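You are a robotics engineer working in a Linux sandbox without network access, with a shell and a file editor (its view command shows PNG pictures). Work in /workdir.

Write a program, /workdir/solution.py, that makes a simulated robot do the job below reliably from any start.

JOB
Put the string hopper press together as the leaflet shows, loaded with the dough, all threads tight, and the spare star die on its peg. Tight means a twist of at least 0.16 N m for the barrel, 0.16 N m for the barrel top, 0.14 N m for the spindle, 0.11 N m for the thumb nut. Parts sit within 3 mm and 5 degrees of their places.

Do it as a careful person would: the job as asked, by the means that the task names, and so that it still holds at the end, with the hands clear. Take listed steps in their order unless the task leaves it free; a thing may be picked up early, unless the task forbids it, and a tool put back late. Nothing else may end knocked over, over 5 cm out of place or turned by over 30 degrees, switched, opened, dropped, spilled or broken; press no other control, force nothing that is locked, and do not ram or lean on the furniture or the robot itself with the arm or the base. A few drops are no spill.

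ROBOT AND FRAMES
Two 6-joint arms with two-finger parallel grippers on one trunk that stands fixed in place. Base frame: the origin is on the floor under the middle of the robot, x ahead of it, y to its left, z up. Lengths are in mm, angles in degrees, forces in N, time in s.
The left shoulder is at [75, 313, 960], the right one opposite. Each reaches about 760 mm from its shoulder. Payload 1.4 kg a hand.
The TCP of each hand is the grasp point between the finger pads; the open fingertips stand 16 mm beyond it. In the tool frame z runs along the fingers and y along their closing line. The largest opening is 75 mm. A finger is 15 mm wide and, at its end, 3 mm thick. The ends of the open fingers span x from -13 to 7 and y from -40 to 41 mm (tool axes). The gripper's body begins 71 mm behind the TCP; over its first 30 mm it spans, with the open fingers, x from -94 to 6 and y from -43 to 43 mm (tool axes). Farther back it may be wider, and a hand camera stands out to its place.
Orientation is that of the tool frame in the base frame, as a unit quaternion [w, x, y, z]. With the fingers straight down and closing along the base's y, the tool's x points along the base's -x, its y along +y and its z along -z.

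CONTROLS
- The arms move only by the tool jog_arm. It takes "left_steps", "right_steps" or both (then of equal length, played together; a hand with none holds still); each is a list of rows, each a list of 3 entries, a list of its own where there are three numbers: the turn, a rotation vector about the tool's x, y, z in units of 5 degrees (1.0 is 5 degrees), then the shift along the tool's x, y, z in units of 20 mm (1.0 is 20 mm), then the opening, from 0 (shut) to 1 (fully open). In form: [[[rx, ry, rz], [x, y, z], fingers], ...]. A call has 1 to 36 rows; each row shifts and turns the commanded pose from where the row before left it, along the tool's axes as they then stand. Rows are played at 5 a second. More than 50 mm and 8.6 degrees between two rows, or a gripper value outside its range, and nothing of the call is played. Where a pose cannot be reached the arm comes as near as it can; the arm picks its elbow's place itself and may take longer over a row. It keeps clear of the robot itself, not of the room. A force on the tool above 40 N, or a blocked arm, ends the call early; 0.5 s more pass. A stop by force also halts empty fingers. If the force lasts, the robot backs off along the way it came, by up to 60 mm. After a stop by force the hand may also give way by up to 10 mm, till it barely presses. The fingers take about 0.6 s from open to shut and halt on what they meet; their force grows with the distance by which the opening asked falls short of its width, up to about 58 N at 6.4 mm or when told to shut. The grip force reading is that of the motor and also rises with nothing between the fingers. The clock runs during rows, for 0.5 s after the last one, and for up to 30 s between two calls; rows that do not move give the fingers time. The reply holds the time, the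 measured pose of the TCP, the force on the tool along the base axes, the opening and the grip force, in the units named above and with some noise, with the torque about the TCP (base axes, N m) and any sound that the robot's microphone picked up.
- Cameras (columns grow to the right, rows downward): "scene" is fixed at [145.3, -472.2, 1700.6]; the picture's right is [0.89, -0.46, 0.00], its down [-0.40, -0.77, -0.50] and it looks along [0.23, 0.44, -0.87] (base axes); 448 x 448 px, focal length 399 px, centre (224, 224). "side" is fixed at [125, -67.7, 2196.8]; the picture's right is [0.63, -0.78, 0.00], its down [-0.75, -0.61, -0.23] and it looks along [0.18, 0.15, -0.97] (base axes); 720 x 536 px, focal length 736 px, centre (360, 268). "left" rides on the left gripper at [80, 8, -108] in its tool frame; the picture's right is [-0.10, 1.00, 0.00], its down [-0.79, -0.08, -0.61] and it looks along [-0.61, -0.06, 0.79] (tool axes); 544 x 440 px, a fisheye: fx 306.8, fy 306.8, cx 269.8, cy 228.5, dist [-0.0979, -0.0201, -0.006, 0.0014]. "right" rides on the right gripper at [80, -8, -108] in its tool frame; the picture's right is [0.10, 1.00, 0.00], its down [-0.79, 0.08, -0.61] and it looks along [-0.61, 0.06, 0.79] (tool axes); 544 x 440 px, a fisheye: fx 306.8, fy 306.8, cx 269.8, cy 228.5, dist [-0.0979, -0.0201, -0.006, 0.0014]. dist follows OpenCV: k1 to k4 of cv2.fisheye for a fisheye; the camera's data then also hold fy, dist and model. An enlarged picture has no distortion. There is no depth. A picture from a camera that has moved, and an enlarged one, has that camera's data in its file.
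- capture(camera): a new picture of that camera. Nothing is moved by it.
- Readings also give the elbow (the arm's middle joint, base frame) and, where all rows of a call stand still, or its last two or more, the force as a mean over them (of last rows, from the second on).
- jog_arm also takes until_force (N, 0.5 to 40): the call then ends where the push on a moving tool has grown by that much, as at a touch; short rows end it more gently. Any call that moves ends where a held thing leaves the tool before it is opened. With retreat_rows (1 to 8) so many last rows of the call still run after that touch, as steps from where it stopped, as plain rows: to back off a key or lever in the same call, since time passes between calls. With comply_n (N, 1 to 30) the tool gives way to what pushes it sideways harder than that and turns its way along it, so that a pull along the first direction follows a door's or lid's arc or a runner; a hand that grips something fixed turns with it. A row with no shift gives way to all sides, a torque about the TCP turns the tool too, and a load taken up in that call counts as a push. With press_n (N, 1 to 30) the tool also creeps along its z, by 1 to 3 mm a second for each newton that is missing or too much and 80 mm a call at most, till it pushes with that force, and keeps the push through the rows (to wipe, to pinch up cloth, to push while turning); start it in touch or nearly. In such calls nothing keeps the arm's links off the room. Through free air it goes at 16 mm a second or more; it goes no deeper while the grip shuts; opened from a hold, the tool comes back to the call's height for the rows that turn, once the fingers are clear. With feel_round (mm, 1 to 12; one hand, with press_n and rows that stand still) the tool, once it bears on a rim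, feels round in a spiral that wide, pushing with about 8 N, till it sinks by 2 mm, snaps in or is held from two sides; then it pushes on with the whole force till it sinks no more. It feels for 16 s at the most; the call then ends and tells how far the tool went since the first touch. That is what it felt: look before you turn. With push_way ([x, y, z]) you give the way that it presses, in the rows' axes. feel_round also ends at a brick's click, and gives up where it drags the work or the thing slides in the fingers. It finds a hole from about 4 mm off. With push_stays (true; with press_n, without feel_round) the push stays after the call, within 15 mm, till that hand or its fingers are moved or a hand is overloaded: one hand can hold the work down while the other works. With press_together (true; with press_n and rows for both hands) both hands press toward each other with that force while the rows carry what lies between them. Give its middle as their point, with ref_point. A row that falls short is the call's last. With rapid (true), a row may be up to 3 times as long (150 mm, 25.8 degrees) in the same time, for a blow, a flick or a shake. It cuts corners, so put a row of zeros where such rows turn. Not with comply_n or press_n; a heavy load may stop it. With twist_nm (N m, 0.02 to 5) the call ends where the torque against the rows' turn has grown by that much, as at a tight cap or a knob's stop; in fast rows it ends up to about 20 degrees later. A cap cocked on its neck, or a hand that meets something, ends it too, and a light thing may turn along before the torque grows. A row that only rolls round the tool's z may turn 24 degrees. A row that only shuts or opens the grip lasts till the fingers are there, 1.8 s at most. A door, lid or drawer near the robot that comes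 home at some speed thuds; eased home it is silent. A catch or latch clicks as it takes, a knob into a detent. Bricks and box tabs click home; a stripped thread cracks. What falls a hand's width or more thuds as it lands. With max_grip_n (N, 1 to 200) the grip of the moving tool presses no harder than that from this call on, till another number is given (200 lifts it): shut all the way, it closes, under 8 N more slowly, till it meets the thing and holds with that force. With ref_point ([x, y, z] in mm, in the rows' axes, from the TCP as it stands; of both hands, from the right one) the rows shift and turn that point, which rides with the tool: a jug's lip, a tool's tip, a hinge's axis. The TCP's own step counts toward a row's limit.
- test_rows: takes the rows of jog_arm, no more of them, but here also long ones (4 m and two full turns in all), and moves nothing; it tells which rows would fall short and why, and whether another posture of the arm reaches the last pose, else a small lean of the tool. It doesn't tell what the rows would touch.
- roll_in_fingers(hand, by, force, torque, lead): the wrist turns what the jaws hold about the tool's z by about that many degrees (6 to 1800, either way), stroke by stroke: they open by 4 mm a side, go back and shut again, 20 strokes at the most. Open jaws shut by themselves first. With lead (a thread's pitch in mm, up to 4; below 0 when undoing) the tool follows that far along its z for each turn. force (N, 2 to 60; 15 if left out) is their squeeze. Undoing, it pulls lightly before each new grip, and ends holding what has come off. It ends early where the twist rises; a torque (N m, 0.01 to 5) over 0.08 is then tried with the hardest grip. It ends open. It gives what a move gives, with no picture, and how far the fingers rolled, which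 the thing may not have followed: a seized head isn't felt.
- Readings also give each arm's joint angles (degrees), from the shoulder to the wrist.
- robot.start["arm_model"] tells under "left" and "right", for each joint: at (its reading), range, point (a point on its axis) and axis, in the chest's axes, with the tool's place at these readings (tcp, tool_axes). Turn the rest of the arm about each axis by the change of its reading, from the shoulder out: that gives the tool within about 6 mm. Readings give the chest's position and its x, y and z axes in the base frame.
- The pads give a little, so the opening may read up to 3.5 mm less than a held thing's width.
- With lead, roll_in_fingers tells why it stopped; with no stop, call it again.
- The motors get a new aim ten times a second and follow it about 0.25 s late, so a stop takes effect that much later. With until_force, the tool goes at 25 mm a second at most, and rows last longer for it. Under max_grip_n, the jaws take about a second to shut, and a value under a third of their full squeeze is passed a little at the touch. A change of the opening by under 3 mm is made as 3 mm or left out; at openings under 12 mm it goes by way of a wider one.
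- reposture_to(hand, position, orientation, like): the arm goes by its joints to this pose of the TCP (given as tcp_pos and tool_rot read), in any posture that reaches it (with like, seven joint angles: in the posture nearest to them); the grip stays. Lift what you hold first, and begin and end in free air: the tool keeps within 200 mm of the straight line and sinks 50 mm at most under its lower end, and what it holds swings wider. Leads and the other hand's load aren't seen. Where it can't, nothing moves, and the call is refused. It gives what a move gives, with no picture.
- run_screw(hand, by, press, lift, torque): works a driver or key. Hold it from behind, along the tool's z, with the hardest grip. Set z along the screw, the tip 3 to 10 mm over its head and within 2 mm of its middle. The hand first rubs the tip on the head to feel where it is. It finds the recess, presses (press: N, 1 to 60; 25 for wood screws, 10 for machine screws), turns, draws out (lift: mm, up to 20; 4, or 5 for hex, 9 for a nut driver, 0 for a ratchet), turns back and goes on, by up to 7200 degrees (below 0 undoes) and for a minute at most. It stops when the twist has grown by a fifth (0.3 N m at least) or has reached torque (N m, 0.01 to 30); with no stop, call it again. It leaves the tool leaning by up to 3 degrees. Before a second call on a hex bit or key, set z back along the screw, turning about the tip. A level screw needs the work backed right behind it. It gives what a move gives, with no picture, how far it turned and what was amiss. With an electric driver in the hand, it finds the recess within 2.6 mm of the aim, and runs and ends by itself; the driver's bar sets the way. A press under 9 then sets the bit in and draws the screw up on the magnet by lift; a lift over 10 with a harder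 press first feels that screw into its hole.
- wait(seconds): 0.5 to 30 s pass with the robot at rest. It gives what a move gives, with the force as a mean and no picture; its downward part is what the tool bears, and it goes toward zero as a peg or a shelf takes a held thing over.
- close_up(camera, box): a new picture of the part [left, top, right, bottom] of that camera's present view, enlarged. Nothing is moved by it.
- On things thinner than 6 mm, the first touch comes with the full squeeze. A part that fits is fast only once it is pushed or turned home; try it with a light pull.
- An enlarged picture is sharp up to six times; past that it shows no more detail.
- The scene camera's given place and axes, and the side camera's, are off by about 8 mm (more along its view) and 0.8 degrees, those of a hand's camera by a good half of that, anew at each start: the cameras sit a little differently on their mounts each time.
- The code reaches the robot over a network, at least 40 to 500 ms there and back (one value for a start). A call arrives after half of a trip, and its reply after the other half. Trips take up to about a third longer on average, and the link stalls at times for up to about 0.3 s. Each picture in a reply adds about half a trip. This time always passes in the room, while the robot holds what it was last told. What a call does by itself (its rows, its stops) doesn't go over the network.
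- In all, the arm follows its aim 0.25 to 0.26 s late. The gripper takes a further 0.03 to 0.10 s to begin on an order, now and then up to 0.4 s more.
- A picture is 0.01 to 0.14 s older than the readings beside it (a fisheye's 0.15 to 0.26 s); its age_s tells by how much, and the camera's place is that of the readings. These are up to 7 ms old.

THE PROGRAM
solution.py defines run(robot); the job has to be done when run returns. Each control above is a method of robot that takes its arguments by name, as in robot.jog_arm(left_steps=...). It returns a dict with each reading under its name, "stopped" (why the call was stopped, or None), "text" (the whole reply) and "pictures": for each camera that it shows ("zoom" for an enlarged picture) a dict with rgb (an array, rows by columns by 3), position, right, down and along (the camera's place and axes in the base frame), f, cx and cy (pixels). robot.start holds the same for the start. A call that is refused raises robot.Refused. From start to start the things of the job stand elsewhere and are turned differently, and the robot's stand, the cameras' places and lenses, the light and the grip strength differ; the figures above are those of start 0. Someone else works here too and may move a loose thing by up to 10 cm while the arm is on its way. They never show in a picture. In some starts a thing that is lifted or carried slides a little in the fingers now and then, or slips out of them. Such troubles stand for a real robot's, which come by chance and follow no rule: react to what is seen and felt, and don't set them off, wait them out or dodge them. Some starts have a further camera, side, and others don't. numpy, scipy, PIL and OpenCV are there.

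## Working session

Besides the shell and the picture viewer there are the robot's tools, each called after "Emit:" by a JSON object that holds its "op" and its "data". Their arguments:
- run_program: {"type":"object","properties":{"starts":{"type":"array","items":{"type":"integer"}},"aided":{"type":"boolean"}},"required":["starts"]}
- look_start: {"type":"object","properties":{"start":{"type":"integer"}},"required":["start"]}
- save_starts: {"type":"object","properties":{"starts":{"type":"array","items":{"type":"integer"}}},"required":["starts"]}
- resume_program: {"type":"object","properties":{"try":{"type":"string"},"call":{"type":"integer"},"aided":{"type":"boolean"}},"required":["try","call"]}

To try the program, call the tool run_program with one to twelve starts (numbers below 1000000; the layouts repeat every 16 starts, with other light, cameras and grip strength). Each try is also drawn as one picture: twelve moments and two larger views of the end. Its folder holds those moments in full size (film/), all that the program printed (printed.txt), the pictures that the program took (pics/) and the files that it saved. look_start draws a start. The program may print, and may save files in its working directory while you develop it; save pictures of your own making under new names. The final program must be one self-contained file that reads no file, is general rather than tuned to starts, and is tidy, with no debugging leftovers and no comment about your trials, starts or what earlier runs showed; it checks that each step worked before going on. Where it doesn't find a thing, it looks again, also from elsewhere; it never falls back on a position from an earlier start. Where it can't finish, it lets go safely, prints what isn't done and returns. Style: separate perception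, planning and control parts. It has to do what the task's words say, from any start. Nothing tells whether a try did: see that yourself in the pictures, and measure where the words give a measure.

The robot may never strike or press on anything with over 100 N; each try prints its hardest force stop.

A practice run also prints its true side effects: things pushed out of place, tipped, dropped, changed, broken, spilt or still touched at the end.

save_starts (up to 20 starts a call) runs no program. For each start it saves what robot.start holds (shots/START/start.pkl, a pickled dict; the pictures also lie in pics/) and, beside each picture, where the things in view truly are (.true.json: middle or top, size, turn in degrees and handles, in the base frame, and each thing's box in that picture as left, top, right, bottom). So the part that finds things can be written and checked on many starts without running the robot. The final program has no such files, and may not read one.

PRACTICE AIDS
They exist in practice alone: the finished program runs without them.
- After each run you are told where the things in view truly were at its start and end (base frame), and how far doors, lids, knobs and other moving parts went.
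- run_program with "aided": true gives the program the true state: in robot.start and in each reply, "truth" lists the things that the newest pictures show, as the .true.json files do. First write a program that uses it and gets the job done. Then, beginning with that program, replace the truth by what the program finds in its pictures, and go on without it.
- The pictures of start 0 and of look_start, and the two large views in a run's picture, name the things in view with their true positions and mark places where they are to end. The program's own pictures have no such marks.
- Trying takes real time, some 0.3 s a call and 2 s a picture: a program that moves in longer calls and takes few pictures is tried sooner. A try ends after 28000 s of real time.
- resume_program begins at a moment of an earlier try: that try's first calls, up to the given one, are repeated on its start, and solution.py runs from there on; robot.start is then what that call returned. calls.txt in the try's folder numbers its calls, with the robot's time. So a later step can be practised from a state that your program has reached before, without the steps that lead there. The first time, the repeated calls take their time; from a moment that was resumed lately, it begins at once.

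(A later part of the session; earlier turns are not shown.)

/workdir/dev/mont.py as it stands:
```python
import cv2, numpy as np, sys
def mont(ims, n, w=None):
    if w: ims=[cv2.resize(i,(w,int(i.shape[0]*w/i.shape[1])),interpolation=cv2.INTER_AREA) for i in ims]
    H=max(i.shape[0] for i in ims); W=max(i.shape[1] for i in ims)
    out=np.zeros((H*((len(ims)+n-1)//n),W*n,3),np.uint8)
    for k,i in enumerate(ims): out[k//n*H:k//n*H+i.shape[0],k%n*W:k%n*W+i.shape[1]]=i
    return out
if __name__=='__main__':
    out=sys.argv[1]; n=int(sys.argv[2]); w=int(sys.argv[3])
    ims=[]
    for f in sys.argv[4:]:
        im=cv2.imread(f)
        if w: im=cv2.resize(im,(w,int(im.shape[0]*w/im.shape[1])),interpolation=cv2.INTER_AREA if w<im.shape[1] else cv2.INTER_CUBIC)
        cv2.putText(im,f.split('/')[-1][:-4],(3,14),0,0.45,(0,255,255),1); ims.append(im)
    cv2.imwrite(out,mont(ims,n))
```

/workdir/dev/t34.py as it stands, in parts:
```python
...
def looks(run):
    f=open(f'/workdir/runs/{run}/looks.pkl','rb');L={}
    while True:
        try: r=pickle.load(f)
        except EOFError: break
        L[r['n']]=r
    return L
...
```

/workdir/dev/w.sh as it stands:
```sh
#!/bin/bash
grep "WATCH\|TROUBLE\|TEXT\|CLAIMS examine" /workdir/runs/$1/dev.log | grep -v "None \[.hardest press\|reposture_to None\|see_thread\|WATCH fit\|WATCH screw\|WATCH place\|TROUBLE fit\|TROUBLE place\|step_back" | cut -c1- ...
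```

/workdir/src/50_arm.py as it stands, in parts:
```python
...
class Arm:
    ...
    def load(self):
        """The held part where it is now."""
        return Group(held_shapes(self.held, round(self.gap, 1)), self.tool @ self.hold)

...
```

Emit:
{"op": "run_program", "data": {"starts": [240,241,242,243,244,245,247,249,250,251,253,263], "aided": true}}

```text
start 240: the program ran to its end; ended at 1177 s after 610 calls; force stops 0; side effects: none; picture: runs/105_start240/film.png
truly, at the start (base frame, mm): press stand middle [520.0, 114.0, 761.0], turned 172.0 degrees; brass die middle [444.0, 320.0, 735.0], turned -93.0 degrees; star die middle [449.0, 424.0, 735.0], turned -93.0 degrees; dough roll middle [569.0, 418.0, 751.0], turned -93.0 degrees; piston middle [403.0, -112.0, 736.0], turned -83.0 degrees; cross handle middle [483.0, -152.0, 731.0], turned -83.0 degrees; barrel middle [556.0, -93.0, 765.0], turned -83.0 degrees; barrel top middle [590.0, 335.0, 742.0], turned -64.0 degrees; spindle middle [569.0, -197.0, 769.0], turned -83.0 degrees; thumb nut middle [416.0, -216.0, 736.0], turned -83.0 degrees; parts tray middle [512.0, 376.0, 727.0], turned -93.0 degrees; parts tray middle [484.0, -162.0, 733.0], turned -83.0 degrees
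truly, at the end (base frame, mm): press stand middle [401.0, 75.0, 761.0], turned 172.0 degrees; brass die middle [376.0, 77.0, 800.0], turned -131.0 degrees; star die middle [448.0, 73.0, 744.0], turned -115.0 degrees; dough roll middle [432.0, 108.0, 752.0], turned -45.0 degrees; piston middle [403.0, -112.0, 736.0], turned -83.0 degrees; cross handle middle [483.0, -152.0, 731.0], turned -83.0 degrees; barrel middle [377.0, 78.0, 831.0], turned 10.0 degrees; barrel top middle [590.0, 335.0, 742.0], turned -64.0 degrees; spindle middle [569.0, -197.0, 769.0], turned -83.0 degrees; thumb nut middle [416.0, -216.0, 736.0], turned -83.0 degrees; parts tray middle [512.0, 376.0, 727.0], turned -93.0 degrees; parts tray middle [484.0, -162.0, 733.0], turned -83.0 degrees; yellow t-shirt middle [532.0, 700.0, 742.0], its own corners (two of the hem, then the upper outer ends) [[481.0, 676.0, 723.0], [536.0, 706.0, 722.0], [565.0, 638.0, 721.0], [488.0, 815.0, 721.0]], the middle of its top edge [578.0, 735.0, 722.0], 22% lying open
Attempt 1 to fit the dough failed: the dough is not as it was.
Attempt 2 to fit the dough failed: a move was stopped: stopped in row 20 (left hand): the held thing left the tool; the commanded pose is now the measured one.
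Attempt 3 to fit the dough failed: the dough is not in its seat.
Attempt 4 to fit the dough failed: the dough is out of reach where it seems to be.
Attempt 5 to fit the dough failed: the fingers did not close on the dough.
Attempt 6 to fit the dough failed: the fingers did not close on the dough.
Attempt 7 to fit the dough failed: the fingers did not close on the dough.
Attempt 8 to fit the dough failed: the fingers did not close on the dough.
Attempt 9 to fit the dough failed: the fingers did not close on the dough.
Attempt 10 to fit the dough failed: the fingers did not close on the dough.
Attempt 11 to fit the dough failed: the fingers did not close on the dough.
Attempt 12 to fit the dough failed: the fingers did not close on the dough.
Attempt 13 to fit the dough failed: the fingers did not close on the dough.
Attempt 14 to fit the dough failed: the fingers did not close on the dough.
Stopped: it was not possible to fit the dough. Not done: dough, piston, barrel top, spindle, cross handle, thumb nut
calls 610 real 1769s

start 241: the program ran to its end; ended at 1590 s after 722 calls; force stops 0; side effects: none; picture: runs/105_start241/film.png
truly, at the start (base frame, mm): press stand middle [513.0, 50.0, 761.0], turned -79.0 degrees; brass die middle [312.0, 243.0, 735.0], turned -87.0 degrees; star die middle [307.0, 348.0, 735.0], turned -87.0 degrees; dough roll middle [386.0, 327.0, 751.0], turned -103.0 degrees; piston middle [303.0, -156.0, 736.0], turned -88.0 degrees; cross handle middle [380.0, -203.0, 731.0], turned -88.0 degrees; barrel middle [457.0, -150.0, 765.0], turned -88.0 degrees; barrel top middle [432.0, 233.0, 742.0], turned 72.0 degrees; spindle middle [462.0, -255.0, 769.0], turned -88.0 degrees; thumb nut middle [307.0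, -261.0, 736.0], turned -88.0 degrees; parts tray middle [380.0, -213.0, 733.0], turned -88.0 degrees; parts tray middle [374.0, 306.0, 727.0], turned -87.0 degrees; leaflet middle [720.0, 109.0, 853.0], turned -92.0 degrees
truly, at the end (base frame, mm): press stand middle [329.0, 26.0, 761.0], turned -88.0 degrees; brass die middle [330.0, 2.0, 800.0], turned -123.0 degrees; star die middle [326.0, 91.0, 741.0], turned -47.0 degrees; dough roll middle [332.0, 0.0, 829.0], turned -150.0 degrees; piston middle [330.0, 1.0, 868.0], turned -69.0 degrees; cross handle middle [330.0, 1.0, 961.0], turned -173.0 degrees; barrel middle [330.0, 1.0, 831.0], turned 1.0 degrees; barrel top middle [330.0, 1.0, 880.0], turned 98.0 degrees; spindle middle [330.0, 1.0, 927.0], turned 8.0 degrees; thumb nut middle [330.0, 1.0, 974.0], turned -28.0 degrees; parts tray middle [374.0, 306.0, 727.0], turned -87.0 degrees; parts tray middle [380.0, -213.0, 733.0], turned -88.0 degrees; yellow t-shirt middle [432.0, 650.0, 742.0], its own corners (two of the hem, then the upper outer ends) [[381.0, 627.0, 723.0], [436.0, 656.0, 722.0], [465.0, 588.0, 721.0], [388.0, 765.0, 721.0]], the middle of its top edge [478.0, 685.0, 722.0], 22% lying open
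Attempt 1 to fit the cross handle failed: the cross handle is not where it was.
The press is together, and the star die is on its peg.
calls 722 real 2103s

start 242: the program ran to its end; ended at 1619 s after 955 calls; force stops 0; side effects: none; picture: runs/105_start242/film.png
truly, at the start (base frame, mm): press stand middle [490.0, 51.0, 761.0], turned 75.0 degrees; brass die middle [410.0, 252.0, 735.0], turned -91.0 degrees; star die middle [411.0, 357.0, 735.0], turned -91.0 degrees; dough roll middle [603.0, 370.0, 751.0], turned 15.0 degrees; piston middle [386.0, -156.0, 736.0], turned -92.0 degrees; cross handle middle [459.0, -208.0, 731.0], turned -92.0 degrees; barrel middle [541.0, -160.0, 765.0], turned -92.0 degrees; barrel top middle [563.0, 277.0, 742.0], turned 123.0 degrees; spindle middle [538.0, -265.0, 769.0], turned -92.0 degrees; thumb nut middle [383.0, -260.0, 736.0], turned -92.0 degrees; parts tray middle [459.0, -218.0, 733.0], turned -92.0 degrees; parts tray middle [476.0, 311.0, 727.0], turned -91.0 degrees
truly, at the end (base frame, mm): press stand middle [393.0, 37.0, 761.0], turned 75.0 degrees; brass die middle [399.0, 62.0, 800.0], turned -89.0 degrees; star die middle [376.0, -24.0, 741.0], turned -164.0 degrees; dough roll middle [399.0, 60.0, 829.0], turned -28.0 degrees; piston middle [400.0, 62.0, 868.0], turned -69.0 degrees; cross handle middle [399.0, 62.0, 961.0], turned -106.0 degrees; barrel middle [399.0, 61.0, 831.0], turned -1.0 degrees; barrel top middle [399.0, 61.0, 880.0], turned 149.0 degrees; spindle middle [399.0, 61.0, 927.0], turned -18.0 degrees; thumb nut middle [399.0, 61.0, 974.0], turned -20.0 degrees; parts tray middle [476.0, 311.0, 727.0], turned -91.0 degrees; parts tray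 middle [459.0, -218.0, 733.0], turned -92.0 degrees; yellow t-shirt middle [532.0, 650.0, 742.0], its own corners (two of the hem, then the upper outer ends) [[481.0, 626.0, 723.0], [536.0, 656.0, 722.0], [565.0, 588.0, 721.0], [488.0, 765.0, 721.0]], the middle of its top edge [578.0, 685.0, 722.0], 22% lying open
Attempt 1 to fit the brass die failed: the brass die does not come to rest over its recess.
Attempt 1 to fit the cross handle failed: the cross handle does not go in.
The press is together, and the star die is on its peg.
calls 955 real 2246s

start 243: the program ran to its end; ended at 1725 s after 993 calls; force stops 0; side effects: none; picture: runs/105_start243/film.png
truly, at the start (base frame, mm): press stand middle [533.0, 50.0, 761.0], turned -33.0 degrees; brass die middle [496.0, 263.0, 735.0], turned -86.0 degrees; star die middle [488.0, 367.0, 735.0], turned -86.0 degrees; dough roll middle [564.0, 280.0, 751.0], turned -79.0 degrees; piston middle [434.0, -164.0, 736.0], turned -88.0 degrees; cross handle middle [511.0, -210.0, 731.0], turned -88.0 degrees; barrel middle [589.0, -157.0, 765.0], turned -88.0 degrees; barrel top middle [652.0, 296.0, 742.0], turned -42.0 degrees; spindle middle [594.0, -262.0, 769.0], turned -88.0 degrees; thumb nut middle [439.0, -269.0, 736.0], turned -88.0 degrees; parts tray middle [556.0, 328.0, 727.0], turned -86.0 degrees; parts tray middle [512.0, -220.0, 733.0], turned -88.0 degrees
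truly, at the end (base frame, mm): press stand middle [456.0, 28.0, 761.0], turned -32.0 degrees; brass die middle [477.0, 14.0, 800.0], turned -116.0 degrees; star die middle [401.0, 62.0, 741.0], turned -129.0 degrees; dough roll middle [479.0, 14.0, 829.0], turned -111.0 degrees; piston middle [477.0, 15.0, 868.0], turned -70.0 degrees; cross handle middle [477.0, 14.0, 961.0], turned -111.0 degrees; barrel middle [477.0, 14.0, 831.0], turned -31.0 degrees; barrel top middle [477.0, 14.0, 880.0], turned -36.0 degrees; spindle middle [477.0, 14.0, 927.0], turned -26.0 degrees; thumb nut middle [477.0, 14.0, 974.0], turned -46.0 degrees; parts tray middle [556.0, 328.0, 727.0], turned -86.0 degrees; parts tray middle [512.0, -220.0, 733.0], turned -88.0 degrees; yellow t-shirt middle [582.0, 650.0, 742.0], its own corners (two of the hem, then the upper outer ends) [[531.0, 626.0, 723.0], [586.0, 656.0, 722.0], [615.0, 588.0, 721.0], [538.0, 765.0, 721.0]], the middle of its top edge [628.0, 685.0, 722.0], 22% lying open
Attempt 1 to fit the cross handle failed: the cross handle does not go in.
The press is together, and the star die is on its peg.
calls 993 real 2511s

start 244: the program ran to its end; ended at 1224 s after 638 calls; force stops 0; side effects: none; picture: runs/105_start244/film.png
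truly, at the start (base frame, mm): press stand middle [437.0, 146.0, 761.0], turned 25.0 degrees; brass die middle [367.0, 351.0, 735.0], turned -89.0 degrees; star die middle [366.0, 456.0, 735.0], turned -89.0 degrees; dough roll middle [430.0, 410.0, 751.0], turned -108.0 degrees; piston middle [365.0, -53.0, 736.0], turned -90.0 degrees; cross handle middle [440.0, -104.0, 731.0], turned -90.0 degrees; barrel middle [520.0, -54.0, 765.0], turned -90.0 degrees; barrel top middle [526.0, 357.0, 742.0], turned -63.0 degrees; spindle middle [519.0, -159.0, 769.0], turned -90.0 degrees; thumb nut middle [364.0, -158.0, 736.0], turned -90.0 degrees; parts tray middle [431.0, 412.0, 727.0], turned -89.0 degrees; parts tray middle [439.0, -114.0, 733.0], turned -90.0 degrees
truly, at the end (base frame, mm): press stand middle [367.0, 130.0, 761.0], turned 37.0 degrees; brass die middle [387.0, 145.0, 800.0], turned -155.0 degrees; star die middle [316.0, 92.0, 741.0], turned -175.0 degrees; dough roll middle [389.0, 145.0, 829.0], turned -147.0 degrees; piston middle [387.0, 146.0, 868.0], turned -67.0 degrees; cross handle middle [388.0, 146.0, 961.0], turned -28.0 degrees; barrel middle [387.0, 146.0, 831.0], turned -14.0 degrees; barrel top middle [387.0, 146.0, 880.0], turned -34.0 degrees; spindle middle [387.0, 146.0, 927.0], turned -27.0 degrees; thumb nut middle [387.0, 146.0, 974.0], turned 5.0 degrees; parts tray middle [431.0, 412.0, 727.0], turned -89.0 degrees; parts tray middle [439.0, -114.0, 733.0], turned -90.0 degrees; yellow t-shirt middle [482.0, 750.0, 742.0], its own corners (two of the hem, then the upper outer ends) [[431.0, 727.0, 723.0], [486.0, 756.0, 722.0], [515.0, 688.0, 721.0], [438.0, 865.0, 721.0]], the middle of its top edge [528.0, 785.0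, 722.0], 22% lying open
The press is together, and the star die is on its peg.
calls 638 real 1820s

start 245: the program ran to its end; ended at 1575 s after 742 calls; force stops 0; side effects: none; picture: runs/105_start245/film.png
truly, at the start (base frame, mm): press stand middle [537.0, -7.0, 761.0], turned -98.0 degrees; brass die middle [412.0, 218.0, 735.0], turned -96.0 degrees; star die middle [422.0, 322.0, 735.0], turned -96.0 degrees; dough roll middle [499.0, 330.0, 751.0], turned -174.0 degrees; piston middle [385.0, -200.0, 736.0], turned -89.0 degrees; cross handle middle [461.0, -248.0, 731.0], turned -89.0 degrees; barrel middle [539.0, -196.0, 765.0], turned -89.0 degrees; barrel top middle [482.0, 238.0, 742.0], turned -94.0 degrees; spindle middle [542.0, -301.0, 769.0], turned -89.0 degrees; thumb nut middle [387.0, -305.0, 736.0], turned -89.0 degrees; parts tray middle [482.0, 271.0, 727.0], turned -96.0 degrees; yellow t-shirt middle [532.0, 600.0, 742.0], its own corners (two of the hem, then the upper outer ends) [[481.0, 576.0, 723.0], [536.0, 606.0, 722.0], [565.0, 538.0, 721.0], [488.0, 715.0, 721.0]], the middle of its top edge [578.0, 635.0, 722.0], 22% lying open; parts tray middle [461.0, -258.0, 733.0], turned -89.0 degrees
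truly, at the end (base frame, mm): press stand middle [381.0, -13.0, 761.0], turned -96.0 degrees; brass die middle [378.0, -38.0, 800.0], turned -130.0 degrees; star die middle [387.0, 51.0, 741.0], turned 178.0 degrees; dough roll middle [377.0, -36.0, 829.0], turned 135.0 degrees; piston middle [379.0, -38.0, 868.0], turned -67.0 degrees; cross handle middle [378.0, -38.0, 961.0], turned -172.0 degrees; barrel middle [378.0, -38.0, 831.0], turned -2.0 degrees; barrel top middle [378.0, -38.0, 880.0], turned -73.0 degrees; spindle middle [378.0, -38.0, 927.0], turned 7.0 degrees; thumb nut middle [378.0, -38.0, 974.0], turned 4.0 degrees; parts tray middle [482.0, 271.0, 727.0], turned -96.0 degrees; parts tray middle [461.0, -258.0, 733.0], turned -89.0 degrees; yellow t-shirt middle [532.0, 600.0, 742.0], its own corners (two of the hem, then the upper outer ends) [[481.0, 576.0, 723.0], [536.0, 606.0, 722.0], [565.0, 538.0, 721.0], [488.0, 715.0, 721.0]], the middle of its top edge [578.0, 635.0, 722.0], 22% lying open
The press is together, and the star die is on its peg.
calls 742 real 2176s

start 247: the program ran to its end; ended at 1472 s after 848 calls; force stops 0; side effects: none; picture: runs/105_start247/film.png
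truly, at the start (base frame, mm): press stand middle [548.0, -3.0, 761.0], turned 130.0 degrees; brass die middle [441.0, 221.0, 735.0], turned -94.0 degrees; star die middle [449.0, 326.0, 735.0], turned -94.0 degrees; dough roll middle [569.0, 316.0, 751.0], turned -94.0 degrees; piston middle [403.0, -216.0, 736.0], turned -89.0 degrees; cross handle middle [479.0, -264.0, 731.0], turned -89.0 degrees; barrel middle [558.0, -213.0, 765.0], turned -89.0 degrees; barrel top middle [588.0, 246.0, 742.0], turned -8.0 degrees; spindle middle [560.0, -318.0, 769.0], turned -89.0 degrees; thumb nut middle [405.0, -321.0, 736.0], turned -89.0 degrees; parts tray middle [479.0, -274.0, 733.0], turned -89.0 degrees; parts tray middle [511.0, 276.0, 727.0], turned -94.0 degrees; yellow t-shirt middle [532.0, 600.0, 742.0], its own corners (two of the hem, then the upper outer ends) [[481.0, 576.0, 723.0], [536.0, 606.0, 722.0], [565.0, 538.0, 721.0], [488.0, 715.0, 721.0]], the middle of its top edge [578.0, 635.0, 722.0], 22% lying open
truly, at the end (base frame, mm): press stand middle [423.0, -16.0, 761.0], turned 140.0 degrees; brass die middle [404.0, 0.0, 800.0], turned -124.0 degrees; star die middle [472.0, -57.0, 741.0], turned -169.0 degrees; dough roll middle [402.0, -2.0, 829.0], turned -113.0 degrees; piston middle [404.0, 1.0, 868.0], turned -62.0 degrees; cross handle middle [404.0, -1.0, 961.0], turned -175.0 degrees; barrel middle [404.0, 0.0, 831.0], turned 2.0 degrees; barrel top middle [404.0, 0.0, 880.0], turned 22.0 degrees; spindle middle [404.0, 0.0, 927.0], turned 4.0 degrees; thumb nut middle [404.0, 0.0, 974.0], turned 2.0 degrees; parts tray middle [479.0, -274.0, 733.0], turned -89.0 degrees; parts tray middle [511.0, 276.0, 727.0], turned -94.0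 degrees; yellow t-shirt middle [532.0, 600.0, 742.0], its own corners (two of the hem, then the upper outer ends) [[481.0, 576.0, 723.0], [536.0, 606.0, 722.0], [565.0, 538.0, 721.0], [488.0, 715.0, 721.0]], the middle of its top edge [578.0, 635.0, 722.0], 22% lying open
Attempt 1 to fit the dough failed: a move was stopped: stopped in row 6 (left hand): the held thing left the tool; the commanded pose is now the measured one.
The press is together, and the star die is on its peg.
calls 848 real 2137s

start 249: the program ran to its end; ended at 1360 s after 740 calls; force stops 0; side effects: none; picture: runs/105_start249/film.png
truly, at the start (base frame, mm): press stand middle [520.0, 152.0, 761.0], turned -103.0 degrees; brass die middle [368.0, 375.0, 735.0], turned -85.0 degrees; star die middle [359.0, 480.0, 735.0], turned -85.0 degrees; dough roll middle [496.0, 453.0, 751.0], turned 43.0 degrees; piston middle [335.0, -72.0, 736.0], turned -81.0 degrees; cross handle middle [417.0, -111.0, 731.0], turned -81.0 degrees; barrel middle [489.0, -49.0, 765.0], turned -81.0 degrees; barrel top middle [456.0, 348.0, 742.0], turned -107.0 degrees; spindle middle [504.0, -153.0, 769.0], turned -81.0 degrees; thumb nut middle [351.0, -176.0, 736.0], turned -81.0 degrees; parts tray middle [427.0, 441.0, 727.0], turned -85.0 degrees; parts tray middle [418.0, -121.0, 733.0], turned -81.0 degrees
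truly, at the end (base frame, mm): press stand middle [334.0, 127.0, 761.0], turned -105.0 degrees; brass die middle [327.0, 103.0, 800.0], turned -133.0 degrees; star die middle [350.0, 189.0, 741.0], turned -75.0 degrees; dough roll middle [329.0, 102.0, 829.0], turned -11.0 degrees; piston middle [327.0, 102.0, 868.0], turned -64.0 degrees; cross handle middle [327.0, 103.0, 961.0], turned -94.0 degrees; barrel middle [327.0, 102.0, 831.0], turned 4.0 degrees; barrel top middle [327.0, 102.0, 880.0], turned -87.0 degrees; spindle middle [327.0, 102.0, 927.0], turned -4.0 degrees; thumb nut middle [327.0, 102.0, 974.0], turned -27.0 degrees; parts tray middle [427.0, 441.0, 727.0], turned -85.0 degrees; parts tray middle [418.0, -121.0, 733.0], turned -81.0 degrees; yellow t-shirt middle [482.0, 750.0, 742.0], its own corners (two of the hem, then the upper outer ends) [[431.0, 727.0, 723.0], [486.0, 756.0, 722.0], [514.0, 688.0, 721.0], [438.0, 865.0, 721.0]], the middle of its top edge [527.0, 785.0, 722.0], 22% lying open
The press is together, and the star die is on its peg.
calls 740 real 1986s

start 250: the program ran to its end; ended at 1298 s after 658 calls; force stops 0; side effects: none; picture: runs/105_start250/film.png
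truly, at the start (base frame, mm): press stand middle [582.0, -41.0, 761.0], turned -111.0 degrees; brass die middle [415.0, 155.0, 735.0], turned -90.0 degrees; star die middle [415.0, 260.0, 735.0], turned -90.0 degrees; dough roll middle [555.0, 287.0, 751.0], turned -38.0 degrees; piston middle [400.0, -246.0, 736.0], turned -88.0 degrees; cross handle middle [477.0, -293.0, 731.0], turned -88.0 degrees; barrel middle [555.0, -240.0, 765.0], turned -88.0 degrees; barrel top middle [590.0, 141.0, 742.0], turned 56.0 degrees; spindle middle [559.0, -345.0, 769.0], turned -88.0 degrees; thumb nut middle [404.0, -351.0, 736.0], turned -88.0 degrees; parts tray middle [477.0, -303.0, 733.0], turned -88.0 degrees; yellow t-shirt middle [532.0, 550.0, 742.0], its own corners (two of the hem, then the upper outer ends) [[481.0, 526.0, 723.0], [536.0, 556.0, 722.0], [565.0, 488.0, 721.0], [488.0, 665.0, 721.0]], the middle of its top edge [577.0, 585.0, 722.0], 22% lying open; parts tray middle [480.0, 215.0, 727.0], turned -90.0 degrees
truly, at the end (base frame, mm): press stand middle [415.0, -39.0, 761.0], turned -129.0 degrees; brass die middle [399.0, -59.0, 800.0], turned -115.0 degrees; star die middle [454.0, 11.0, 741.0], turned -75.0 degrees; dough roll middle [400.0, -61.0, 829.0], turned -83.0 degrees; piston middle [400.0, -59.0, 868.0], turned -62.0 degrees; cross handle middle [399.0, -59.0, 961.0], turned 15.0 degrees; barrel middle [399.0, -59.0, 831.0], turned 1.0 degrees; barrel top middle [399.0, -59.0, 880.0], turned 70.0 degrees; spindle middle [399.0, -59.0, 927.0], turned 13.0 degrees; thumb nut middle [399.0, -59.0, 974.0], turned 12.0 degrees; parts tray middle [477.0, -303.0, 733.0], turned -88.0 degrees; yellow t-shirt middle [532.0, 550.0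, 742.0], its own corners (two of the hem, then the upper outer ends) [[481.0, 526.0, 723.0], [536.0, 556.0, 722.0], [565.0, 488.0, 721.0], [488.0, 665.0, 721.0]], the middle of its top edge [577.0, 585.0, 722.0], 22% lying open; parts tray middle [480.0, 215.0, 727.0], turned -90.0 degrees
The press is together, and the star die is on its peg.
calls 658 real 1891s

start 251: the program ran to its end; ended at 1453 s after 679 calls; force stops 0; side effects: none; picture: runs/105_start251/film.png
truly, at the start (base frame, mm): press stand middle [514.0, 171.0, 761.0], turned 19.0 degrees; brass die middle [415.0, 355.0, 735.0], turned -90.0 degrees; star die middle [415.0, 460.0, 735.0], turned -90.0 degrees; dough roll middle [536.0, 488.0, 751.0], turned 91.0 degrees; piston middle [410.0, -51.0, 736.0], turned -89.0 degrees; cross handle middle [487.0, -99.0, 731.0], turned -89.0 degrees; barrel middle [565.0, -47.0, 765.0], turned -89.0 degrees; barrel top middle [530.0, 384.0, 742.0], turned -80.0 degrees; spindle middle [568.0, -152.0, 769.0], turned -89.0 degrees; thumb nut middle [413.0, -156.0, 736.0], turned -89.0 degrees; parts tray middle [480.0, 415.0, 727.0], turned -90.0 degrees
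truly, at the end (base frame, mm): press stand middle [409.0, 129.0, 761.0], turned 19.0 degrees; brass die middle [433.0, 137.0, 800.0], turned -123.0 degrees; star die middle [348.0, 109.0, 741.0], turned -104.0 degrees; dough roll middle [433.0, 137.0, 829.0], turned 47.0 degrees; piston middle [433.0, 137.0, 868.0], turned -67.0 degrees; cross handle middle [433.0, 137.0, 961.0], turned -36.0 degrees; barrel middle [433.0, 137.0, 831.0], turned -19.0 degrees; barrel top middle [433.0, 137.0, 880.0], turned -59.0 degrees; spindle middle [433.0, 137.0, 927.0], turned -36.0 degrees; thumb nut middle [433.0, 137.0, 974.0], turned 4.0 degrees; parts tray middle [480.0, 415.0, 727.0], turned -90.0 degrees; parts tray middle [487.0, -109.0, 733.0], turned -89.0 degrees
The press is together, and the star die is on its peg.
calls 679 real 1981s

start 253: the program ran to its end; ended at 1381 s after 695 calls; force stops 0; side effects: none; picture: runs/105_start253/film.png
truly, at the start (base frame, mm): press stand middle [530.0, -40.0, 761.0], turned 172.0 degrees; brass die middle [370.0, 173.0, 735.0], turned -92.0 degrees; star die middle [374.0, 278.0, 735.0], turned -92.0 degrees; dough roll middle [471.0, 287.0, 751.0], turned -19.0 degrees; piston middle [332.0, -216.0, 736.0], turned -92.0 degrees; cross handle middle [405.0, -269.0, 731.0], turned -92.0 degrees; barrel middle [487.0, -222.0, 765.0], turned -92.0 degrees; barrel top middle [543.0, 153.0, 742.0], turned -124.0 degrees; spindle middle [483.0, -327.0, 769.0], turned -92.0 degrees; thumb nut middle [328.0, -321.0, 736.0], turned -92.0 degrees; parts tray middle [405.0, -279.0, 733.0], turned -92.0 degrees; parts tray middle [437.0, 231.0, 727.0], turned -92.0 degrees
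truly, at the end (base frame, mm): press stand middle [377.0, -30.0, 761.0], turned 175.0 degrees; brass die middle [352.0, -29.0, 800.0], turned -118.0 degrees; star die middle [440.0, -35.0, 741.0], turned -129.0 degrees; dough roll middle [352.0, -29.0, 829.0], turned -65.0 degrees; piston middle [351.0, -28.0, 868.0], turned -67.0 degrees; cross handle middle [352.0, -28.0, 961.0], turned -170.0 degrees; barrel middle [352.0, -28.0, 831.0], turned 0.0 degrees; barrel top middle [352.0, -28.0, 880.0], turned -99.0 degrees; spindle middle [352.0, -28.0, 927.0], turned 9.0 degrees; thumb nut middle [352.0, -28.0, 974.0], turned 8.0 degrees; parts tray middle [405.0, -279.0, 733.0], turned -92.0 degrees; yellow t-shirt middle [482.0, 550.0, 742.0], its own corners (two of the hem, then the upper outer ends) [[431.0, 527.0, 723.0], [486.0, 556.0, 722.0], [515.0, 488.0, 721.0], [438.0, 665.0, 721.0]], the middle of its top edge [527.0, 585.0, 722.0], 22% lying open; parts tray middle [437.0, 231.0, 727.0], turned -92.0 degrees
The press is together, and the star die is on its peg.
calls 695 real 1963s

start 263: the program ran to its end; ended at 1333 s after 722 calls; force stops 0; side effects: none; picture: runs/105_start263/film.png
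truly, at the start (base frame, mm): press stand middle [548.0, -3.0, 761.0], turned 130.0 degrees; brass die middle [441.0, 221.0, 735.0], turned -94.0 degrees; star die middle [449.0, 326.0, 735.0], turned -94.0 degrees; dough roll middle [569.0, 316.0, 751.0], turned -94.0 degrees; piston middle [403.0, -216.0, 736.0], turned -89.0 degrees; cross handle middle [479.0, -264.0, 731.0], turned -89.0 degrees; barrel middle [558.0, -213.0, 765.0], turned -89.0 degrees; barrel top middle [588.0, 246.0, 742.0], turned -8.0 degrees; spindle middle [560.0, -318.0, 769.0], turned -89.0 degrees; thumb nut middle [405.0, -321.0, 736.0], turned -89.0 degrees; yellow t-shirt middle [532.0, 600.0, 742.0], its own corners (two of the hem, then the upper outer ends) [[481.0, 576.0, 723.0], [536.0, 606.0, 722.0], [565.0, 538.0, 721.0], [488.0, 715.0, 721.0]], the middle of its top edge [578.0, 635.0, 722.0], 22% lying open; parts tray middle [511.0, 276.0, 727.0], turned -94.0 degrees; parts tray middle [479.0, -274.0, 733.0], turned -89.0 degrees
truly, at the end (base frame, mm): press stand middle [410.0, -24.0, 761.0], turned 144.0 degrees; brass die middle [391.0, -9.0, 800.0], turned -125.0 degrees; star die middle [461.0, -63.0, 741.0], turned -156.0 degrees; dough roll middle [389.0, -9.0, 829.0], turned -140.0 degrees; piston middle [390.0, -9.0, 868.0], turned -61.0 degrees; cross handle middle [390.0, -10.0, 961.0], turned -170.0 degrees; barrel middle [390.0, -9.0, 831.0], turned -1.0 degrees; barrel top middle [390.0, -9.0, 880.0], turned 14.0 degrees; spindle middle [390.0, -9.0, 927.0], turned 8.0 degrees; thumb nut middle [390.0, -9.0, 974.0], turned 12.0 degrees; parts tray middle [479.0, -274.0, 733.0], turned -89.0 degrees; parts tray middle [511.0, 276.0, 727.0],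 turned -94.0 degrees; yellow t-shirt middle [532.0, 600.0, 742.0], its own corners (two of the hem, then the upper outer ends) [[481.0, 576.0, 723.0], [536.0, 606.0, 722.0], [565.0, 538.0, 721.0], [488.0, 715.0, 721.0]], the middle of its top edge [578.0, 635.0, 722.0], 22% lying open
Attempt 1 to fit the dough failed: a move was stopped: stopped in row 13 (left hand): the held thing left the tool; the commanded pose is now the measured one.
The press is together, and the star die is on its peg.
calls 722 real 1942s
```

```bash
cd /workdir; dev/w.sh 105_start240 190 | sed -n '/confirm barrel est/,$p' | head -40; ls runs/105_start240/cp* | tail -5 | tr '\n' ' '; ls runs/105_start240/v0[2-5]*.jpg | sed 's/.*v0//;s/.jpg//' | tr '\n' ' '
```

```text
[288] WATCH confirm barrel est z 70.0 off [-0.  1.] z 70 yaw -163 tilt 0 stand [377.  76.] 172 
[293] TROUBLE take dough the dough is not as it was ([499.0, 474.0, 751.0], [724.0, 778.0], -96.0, 0)
[300] CLAIMS examine dough 0.94 lean 0 bearing 0 at [487. 485. 717.] ([499.0, 474.0, 751.0], [724.0, 778.0], -96.0, 0)
[300] WATCH locate dough  off [122. 398.] z 4 yaw 92 tilt 0 stand [377.  76.] 172 
[309] WATCH take dough  off [121. 399.] z 17 yaw 92 tilt 1 stand [377.  76.] 172 
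[311] TEXT jog_arm stopped in row 20 (left hand): the held thing left the tool; the commanded pose is now the measured one ['heard: thud', 'stopped in row 20 (left hand): the held thing left
[312] TROUBLE bring dough a move was stopped: stopped in row 20 (left hand): the held thing left the tool; the commanded pose is now the measured one ([434.0, 104.0, 752.0], [728.0, 776.0], 
[322] TROUBLE confirm dough the dough is not in its seat ([434.0, 104.0, 752.0], [728.0, 776.0], -50.0, 90)
[334] WATCH locate dough  off [57. 28.] z 8 yaw 138 tilt 90 stand [377.  76.] 172 
[334] WATCH plan_taking none dough
[358] CLAIMS examine dough 0.74 lean 89 bearing 41 at [427. 116. 722.] ([434.0, 104.0, 752.0], [728.0, 776.0], -50.0, 90)
[358] WATCH locate dough  off [57. 28.] z 8 yaw 138 tilt 90 stand [377.  76.] 172 
[358] WATCH plan_taking dough left along 0.0 lean 89 grasp 72 -30 release [485. 484. 718.] -75 45
[393] TROUBLE take dough the fingers did not close on the dough ([433.0, 107.0, 752.0], [728.0, 776.0], -50.0, 90)
[396] WATCH plan_taking dough left along 0.0 lean 89 grasp 72 -35 release [485. 484. 718.] -75 45
[409] TROUBLE take dough the fingers did not close on the dough ([433.0, 106.0, 752.0], [728.0, 776.0], -49.0, 90)
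[412] WATCH plan_taking dough left along 0.0 lean 89 grasp 73 -35 release [485. 484. 718.] -75 45
[429] TROUBLE take dough the fingers did not close on the dough ([433.0, 107.0, 752.0], [728.0, 776.0], -47.0, 90)
[432] WATCH plan_taking dough left along 0.0 lean 89 grasp 74 -35 release [485. 484. 718.] -75 45
[443] TROUBLE take dough the fingers did not close on the dough ([433.0, 107.0, 752.0], [728.0, 776.0], -46.0, 90)
[446] WATCH plan_taking dough left along 0.0 lean 89 grasp 76 -40 release [485. 484. 718.] -75 45
[462] TROUBLE take dough the fingers did not close on the dough ([433.0, 108.0, 752.0], [728.0, 776.0], -44.0, 90)
[465] WATCH plan_taking dough left along 0.0 lean 89 grasp 78 -40 release [485. 484. 718.] -75 45
[480] TROUBLE take dough the fingers did not close on the dough ([433.0, 108.0, 752.0], [728.0, 776.0], -42.0, 90)
[483] WATCH plan_taking dough left along 0.0 lean 90 grasp 79 -40 release [485. 484. 718.] -75 45
[499] TROUBLE take dough the fingers did not close on the dough ([432.0, 108.0, 752.0], [728.0, 776.0], -41.0, 90)
[502] WATCH plan_taking dough left along 0.0 lean 90 grasp 78 -40 release [485. 484. 718.] -75 45
[530] TROUBLE take dough the fingers did not close on the dough ([432.0, 108.0, 752.0], [728.0, 776.0], -43.0, 90)
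[533] WATCH plan_taking dough left along 0.0 lean 90 grasp 78 -40 release [485. 484. 718.] -75 45
[570] TROUBLE take dough the fingers did not close on the dough ([432.0, 107.0, 752.0], [728.0, 776.0], -48.0, 90)
[573] WATCH plan_taking dough left along 0.0 lean 90 grasp 74 -35 release [485. 484. 718.] -75 45
[605] TROUBLE take dough the fingers did not close on the dough ([431.0, 108.0, 752.0], [728.0, 776.0], -46.0, 90)
[608] WATCH put_back None  None 
[610] WATCH put_back None  None 
[610] WATCH put_back None  None 
runs/105_start240/cp0120_fit_die.pkl runs/105_start240/cp0132_take_barrel.pkl runs/105_start240/cp0166_place_barrel.pkl runs/105_start240/cp0289_fit_barrel.pkl runs/105_start240/cp0309_take_dough.pkl 288 292 293 300 303 307 316 319 322 358 363 376 382 392 399 408 415 428 435 442 449 456 461 468 479 486 498 505 519 529 536 549 559 569 576 589 594 
```

View /workdir/runs/105_start240/film.png

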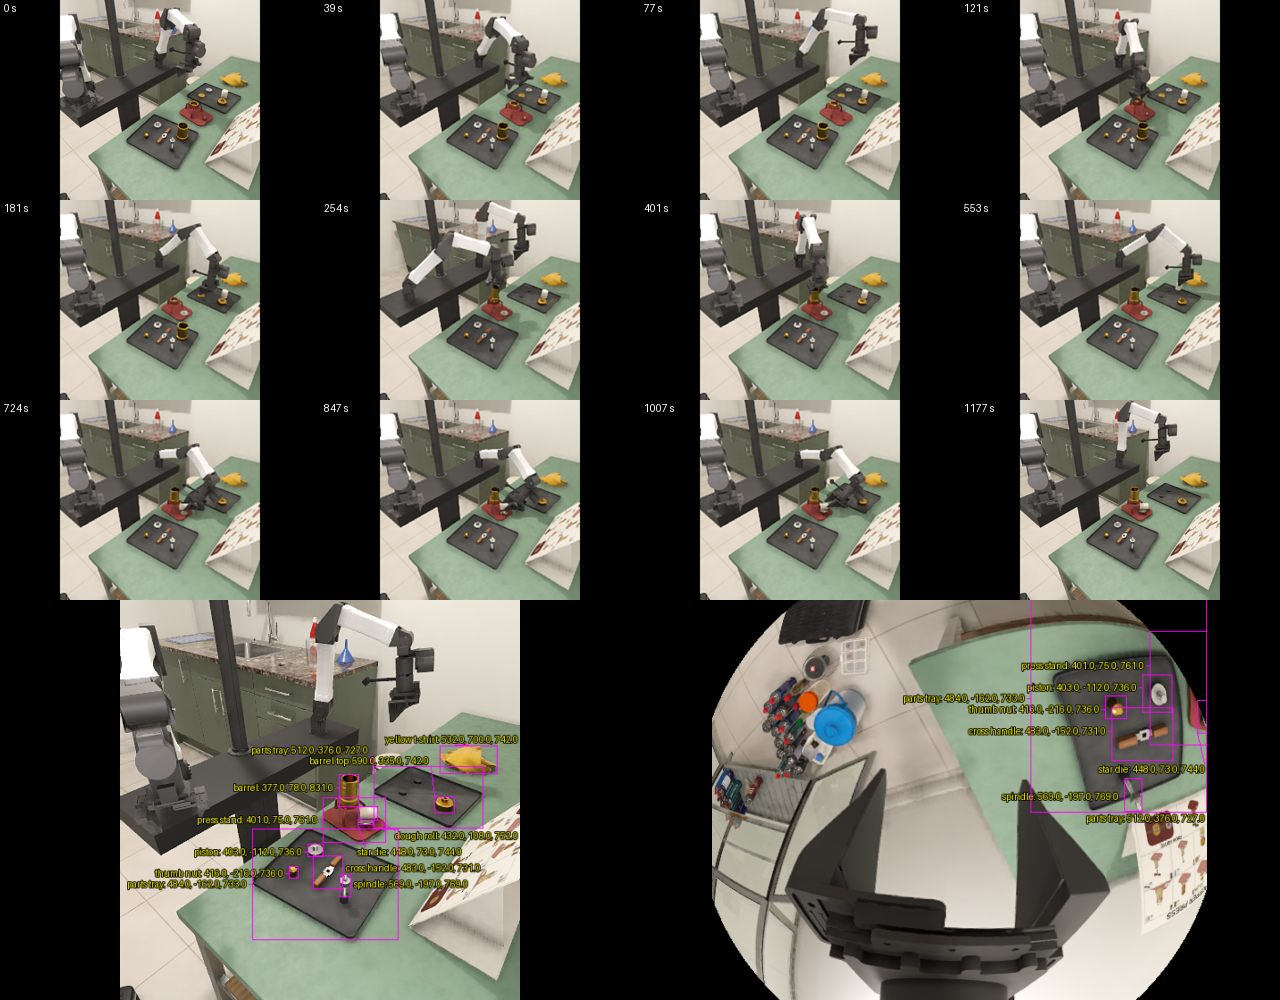

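```bash
cd /workdir; python3 dev/mont.py /tmp/m.jpg 4 390 runs/105_start240/v0{307,316,319,358,363,376,392,408}.jpg; sed -n '/^\[307\]/,/^\[313\]/p;/^\[361\]/,/^\[394\]/p' runs/105_start240/dev.log | grep -v "fit_in_depth\|fix_hand" | cut -c1-210 | awk 'NR<16 || NR>30'; python3 - <<'E'
import pickle
f=open('runs/105_start240/looks.pkl','rb');last=None
while True:
    try: r=pickle.load(f)
    except Exception: break
    t=r['truth'].get('star die');x=t and (t['centre'],t['tilt'])
    if x!=last and r['n']>120: print(r['n'],x)
    last=x
E
```

```text
[308] l set_gap<close t551 tip [483.4 484.2 759.6] lag [-0.16  0.57  0.19 -0.12 -0.08  0.06] mv [ 0.    0.29 -0.06  0.03 -0.3   0.01] b [-0.   0.1 -0.2 -0.  -0.  -0. ] gap 38.2 2.0 f [-1.9 -1.2  1.6] m [0.01, 0
[309] l follow<slide t553 tip [482.6 483.6 773.1] lag [-0.01 -1.18 -0.51  0.54  0.02  0.01] mv [ 0.03 -1.2  -1.31  2.8  -0.02  0.01] b [-0.   0.1 -0.2 -0.  -0.  -0. ] gap 38.2 1.5 f [ 0.4  0.4 -3.9] m [0.01, -0
[309] WATCH take dough  off [121. 399.] z 17 yaw 92 tilt 1 stand [377.  76.] 172 
[309] CHECKPOINT cp0309_take_dough 309 real 829s
[310] l relax<travel t554 tip [482.7 483.3 771.8] lag [-0.08 -0.14 -0.06  0.18 -0.11 -0.02] mv [ 0.08  0.14  0.06 -0.18  0.11  0.02] b [-0.  -0.1 -0.2  0.  -0.  -0. ] gap 38.2 1.6 f [-5.  -2.8 -1.7] m [0.0, -0.
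[311] TEXT jog_arm stopped in row 20 (left hand): the held thing left the tool; the commanded pose is now the measured one ['heard: thud', 'stopped in row 20 (left hand): the held thing left the tool; the comma
[311] l follow<travel t560 tip [370.8  88.3 929. ] lag [ 0.48  0.27  1.39 -1.34  0.18  0.08] mv [ 57.32 -28.49  10.91  17.11  -1.07  -0.43] b [-0. -0. -0.  0. -0. -0.] gap 10.7 0.1 f [-2.3  1.7 -0.9] m [-0.03, 
[312] l send<follow t561 tip [370.9  88.3 929.2] lag [0.01 0.03 0.01 0.02 0.02 0.  ] mv [-0.01 -0.03 -0.01 -0.02 -0.02 -0.  ] b [-0. -0. -0.  0. -0. -0.] gap 0.0 0.0 f [ 0.8 -1.4  1.2] m [0.0, 0.0, 0.04]
[312] TROUBLE bring dough a move was stopped: stopped in row 20 (left hand): the held thing left the tool; the commanded pose is now the measured one ([434.0, 104.0, 752.0], [728.0, 776.0], -50.0, 90)
[312] TROUBLE place dough a move was stopped: stopped in row 20 (left hand): the held thing left the tool; the commanded pose is now the measured one ([434.0, 104.0, 752.0], [728.0, 776.0], -50.0, 90)
[312] TROUBLE fit dough a move was stopped: stopped in row 20 (left hand): the held thing left the tool; the commanded pose is now the measured one ([434.0, 104.0, 752.0], [728.0, 776.0], -50.0, 90)
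[313] l relax<step_back t562 tip [370.9  88.3 929.2] lag [ 0.   -0.01  0.01 -0.01  0.01 -0.  ] mv [-0.    0.01 -0.01  0.01 -0.01  0.  ] b [-0. -0. -0.  0. -0. -0.] gap 0.0 0.0 f [-0.5  0.1 -0.2] m [0.02, 0.01, 
[361] l relax<travel t688 tip [303.1 414.1 948.7] lag [ 0.14  0.04 -0.06 -0.1   0.09 -0.14] mv [-0.14 -0.04  0.06  0.1  -0.09  0.14] b [-0.  -0.  -0.  -0.  -0.   0.1] gap 63.1 0.0 f [-4.  -3.5 -1.1] m [0.06, -0
[362] l follow<travel t692 tip [426.3 116.6 785.3] lag [ 0.45  1.63 -1.66  1.16 -0.53  0.62] mv [ 36.56  64.14 -48.55  12.12 -24.78  49.67] b [-0. -0. -0. -0. -0.  0.] gap 63.1 0.1 f [-10.5   2.    1.8] m [0.07
[364] l settle<take t694 tip [422.9 111.4 792. ] lag [ 0.1   0.05  0.02  0.16 -0.65 -0.01] mv [-0.1  -0.03 -0.03  1.18 -2.43  0.01] b [ 0.   0.2 -0.3  0.2 -0.1  0.1] gap 63.1 0.0 f [-0.9  0.9 -0.1] m [0.04, -0.
[381] l relax<settle t714 tip [423.7 110.1 746.5] lag [ 0.04  0.11  0.01 -0.11  0.15  0.06] mv [-0.04 -0.11 -0.01  0.11 -0.15 -0.06] b [ 0.   0.3  0.1 -0.5  0.1  0.1] gap 63.1 0.3 f [-2.8  0.9  2.1] m [0.03, -0
[383] l settle<take t715 tip [423.6 110.1 745.9] lag [-0.01  0.72  0.04 -0.69  0.64  0.01] mv [ 0.01  0.1  -0.04 -0.04  0.   -0.01] b [ 0.   0.3  0.1 -0.5  0.1  0.1] gap 63.1 0.3 f [2.6 0.4 2. ] m [0.01, 0.0, -
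[384] l settle<take t716 tip [423.6 109.9 745.7] lag [ 0.03  0.95 -0.05 -0.7   0.97  0.02] mv [-0.04  0.01  0.09 -0.11 -0.17 -0.01] b [ 0.   0.3  0.1 -0.5  0.1  0.1] gap 63.1 0.3 f [ 5.3 -0.8  3.4] m [0.06, -0.
[385] l settle<take t717 tip [422.7 109.4 745.1] lag [ 0.09  1.11 -0.36 -0.7   1.43  0.02] mv [-0.06  0.04  0.31 -0.23 -0.42  0.01] b [ 0.   0.3  0.1 -0.5  0.1  0.1] gap 63.1 0.6 f [-3.1  1.   4.2] m [-0.01, -0
[386] l settle<take t718 tip [422.7 109.  744.9] lag [ 0.32 -0.06 -0.5   0.11  1.5   0.52] mv [ 0.09 -1.04  1.63 -1.44  0.07  0.05] b [ 0.   0.3 -0.1 -0.5  0.5  0.1] gap 63.1 0.5 f [ 8.  -0.5  0.1] m [-0.16, 0.
[387] l settle<take t720 tip [422.9 109.3 744.9] lag [ 0.08  0.03 -0.07 -0.63  1.35  0.04] mv [-0.08 -0.03  0.07 -0.08 -0.06 -0.04] b [ 0.   0.4 -0.4 -0.4  0.5  0.1] gap 63.1 0.2 f [ 5.1 -0.1  0.2] m [-0.07, 0.
[388] l settle<take t721 tip [422.8 109.4 744.8] lag [ 0.08  0.03 -0.09 -0.79  1.28  0.04] mv [-0.01  0.01  0.01  0.    0.01 -0.01] b [ 0.   0.4 -0.4 -0.4  0.5  0.1] gap 63.1 0.9 f [-0.3  1.   1.1] m [-0.1, 0.0
[389] l settle<take t722 tip [422.9 109.7 744.7] lag [ 0.1   0.02 -0.08 -0.98  1.33  0.03] mv [-0.02  0.   -0.01  0.02  0.08  0.01] b [ 0.   0.4 -0.4 -0.4  0.5  0.1] gap 63.1 0.6 f [-7.   1.6  2.4] m [-0.13, -0
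[390] l settle<take t723 tip [423.1 109.7 744.6] lag [ 0.05  0.04 -0.04 -1.06  1.3   0.04] mv [ 0.05 -0.01 -0.04 -0.03  0.13 -0.01] b [ 0.   0.4 -0.4 -0.4  0.5  0.1] gap 63.1 0.3 f [1.8 0.  1.7] m [-0.15, 0.05,
[391] l relax<settle t724 tip [423.  109.2 745.1] lag [ 0.01  0.01  0.01 -0.06  0.21 -0.01] mv [-0.01 -0.   -0.01  0.06 -0.21  0.02] b [ 0.   0.4 -0.4 -0.4  0.5  0.1] gap 63.1 0.1 f [ 2.3 -0.3  1.4] m [-0.05, 0
[393] l set_gap<close t733 tip [417.1 114.9 744.8] lag [ 0.12 -0.02 -0.16 -1.48 -1.3   0.12] mv [-0.1   0.04  0.16  1.4   1.4  -0.13] b [ 0.   0.4 -0.3 -0.4  0.6  0.1] gap 47.1 2.3 f [-4.8  1.5  1.7] m [0.02, -
[393] TROUBLE take dough the fingers did not close on the dough ([433.0, 107.0, 752.0], [728.0, 776.0], -50.0, 90)
[393] TROUBLE fit dough the fingers did not close on the dough ([433.0, 107.0, 752.0], [728.0, 776.0], -50.0, 90)
[394] l relax<step_back t734 tip [417.2 116.5 744.6] lag [ 0.19 -0.05  0.02 -0.14 -0.11  0.08] mv [-0.19  0.05 -0.02  0.14  0.11 -0.08] b [ 0.   0.4 -0.3 -0.4  0.6  0.1] gap 46.9 1.5 f [-6.2  1.2  2.7] m [0.01,
376 ([465.0, 64.0, 743.0], 6)
382 ([465.0, 64.0, 743.0], 7)
399 ([465.0, 64.0, 741.0], 0)
408 ([465.0, 64.0, 745.0], 14)
415 ([465.0, 64.0, 741.0], 0)
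428 ([465.0, 65.0, 745.0], 16)
435 ([465.0, 64.0, 741.0], 0)
442 ([464.0, 66.0, 749.0], 34)
449 ([466.0, 64.0, 741.0], 0)
456 ([464.0, 66.0, 748.0], 32)
461 ([459.0, 69.0, 747.0], 39)
468 ([455.0, 76.0, 744.0], 29)
479 ([456.0, 76.0, 745.0], 32)
486 ([455.0, 77.0, 744.0], 28)
498 ([455.0, 76.0, 745.0], 31)
505 ([454.0, 77.0, 744.0], 28)
519 ([455.0, 77.0, 745.0], 30)
529 ([453.0, 76.0, 745.0], 30)
536 ([452.0, 78.0, 743.0], 27)
549 ([451.0, 76.0, 744.0], 30)
559 ([450.0, 75.0, 745.0], 30)
576 ([450.0, 72.0, 744.0], 28)
589 ([449.0, 73.0, 745.0], 32)
```

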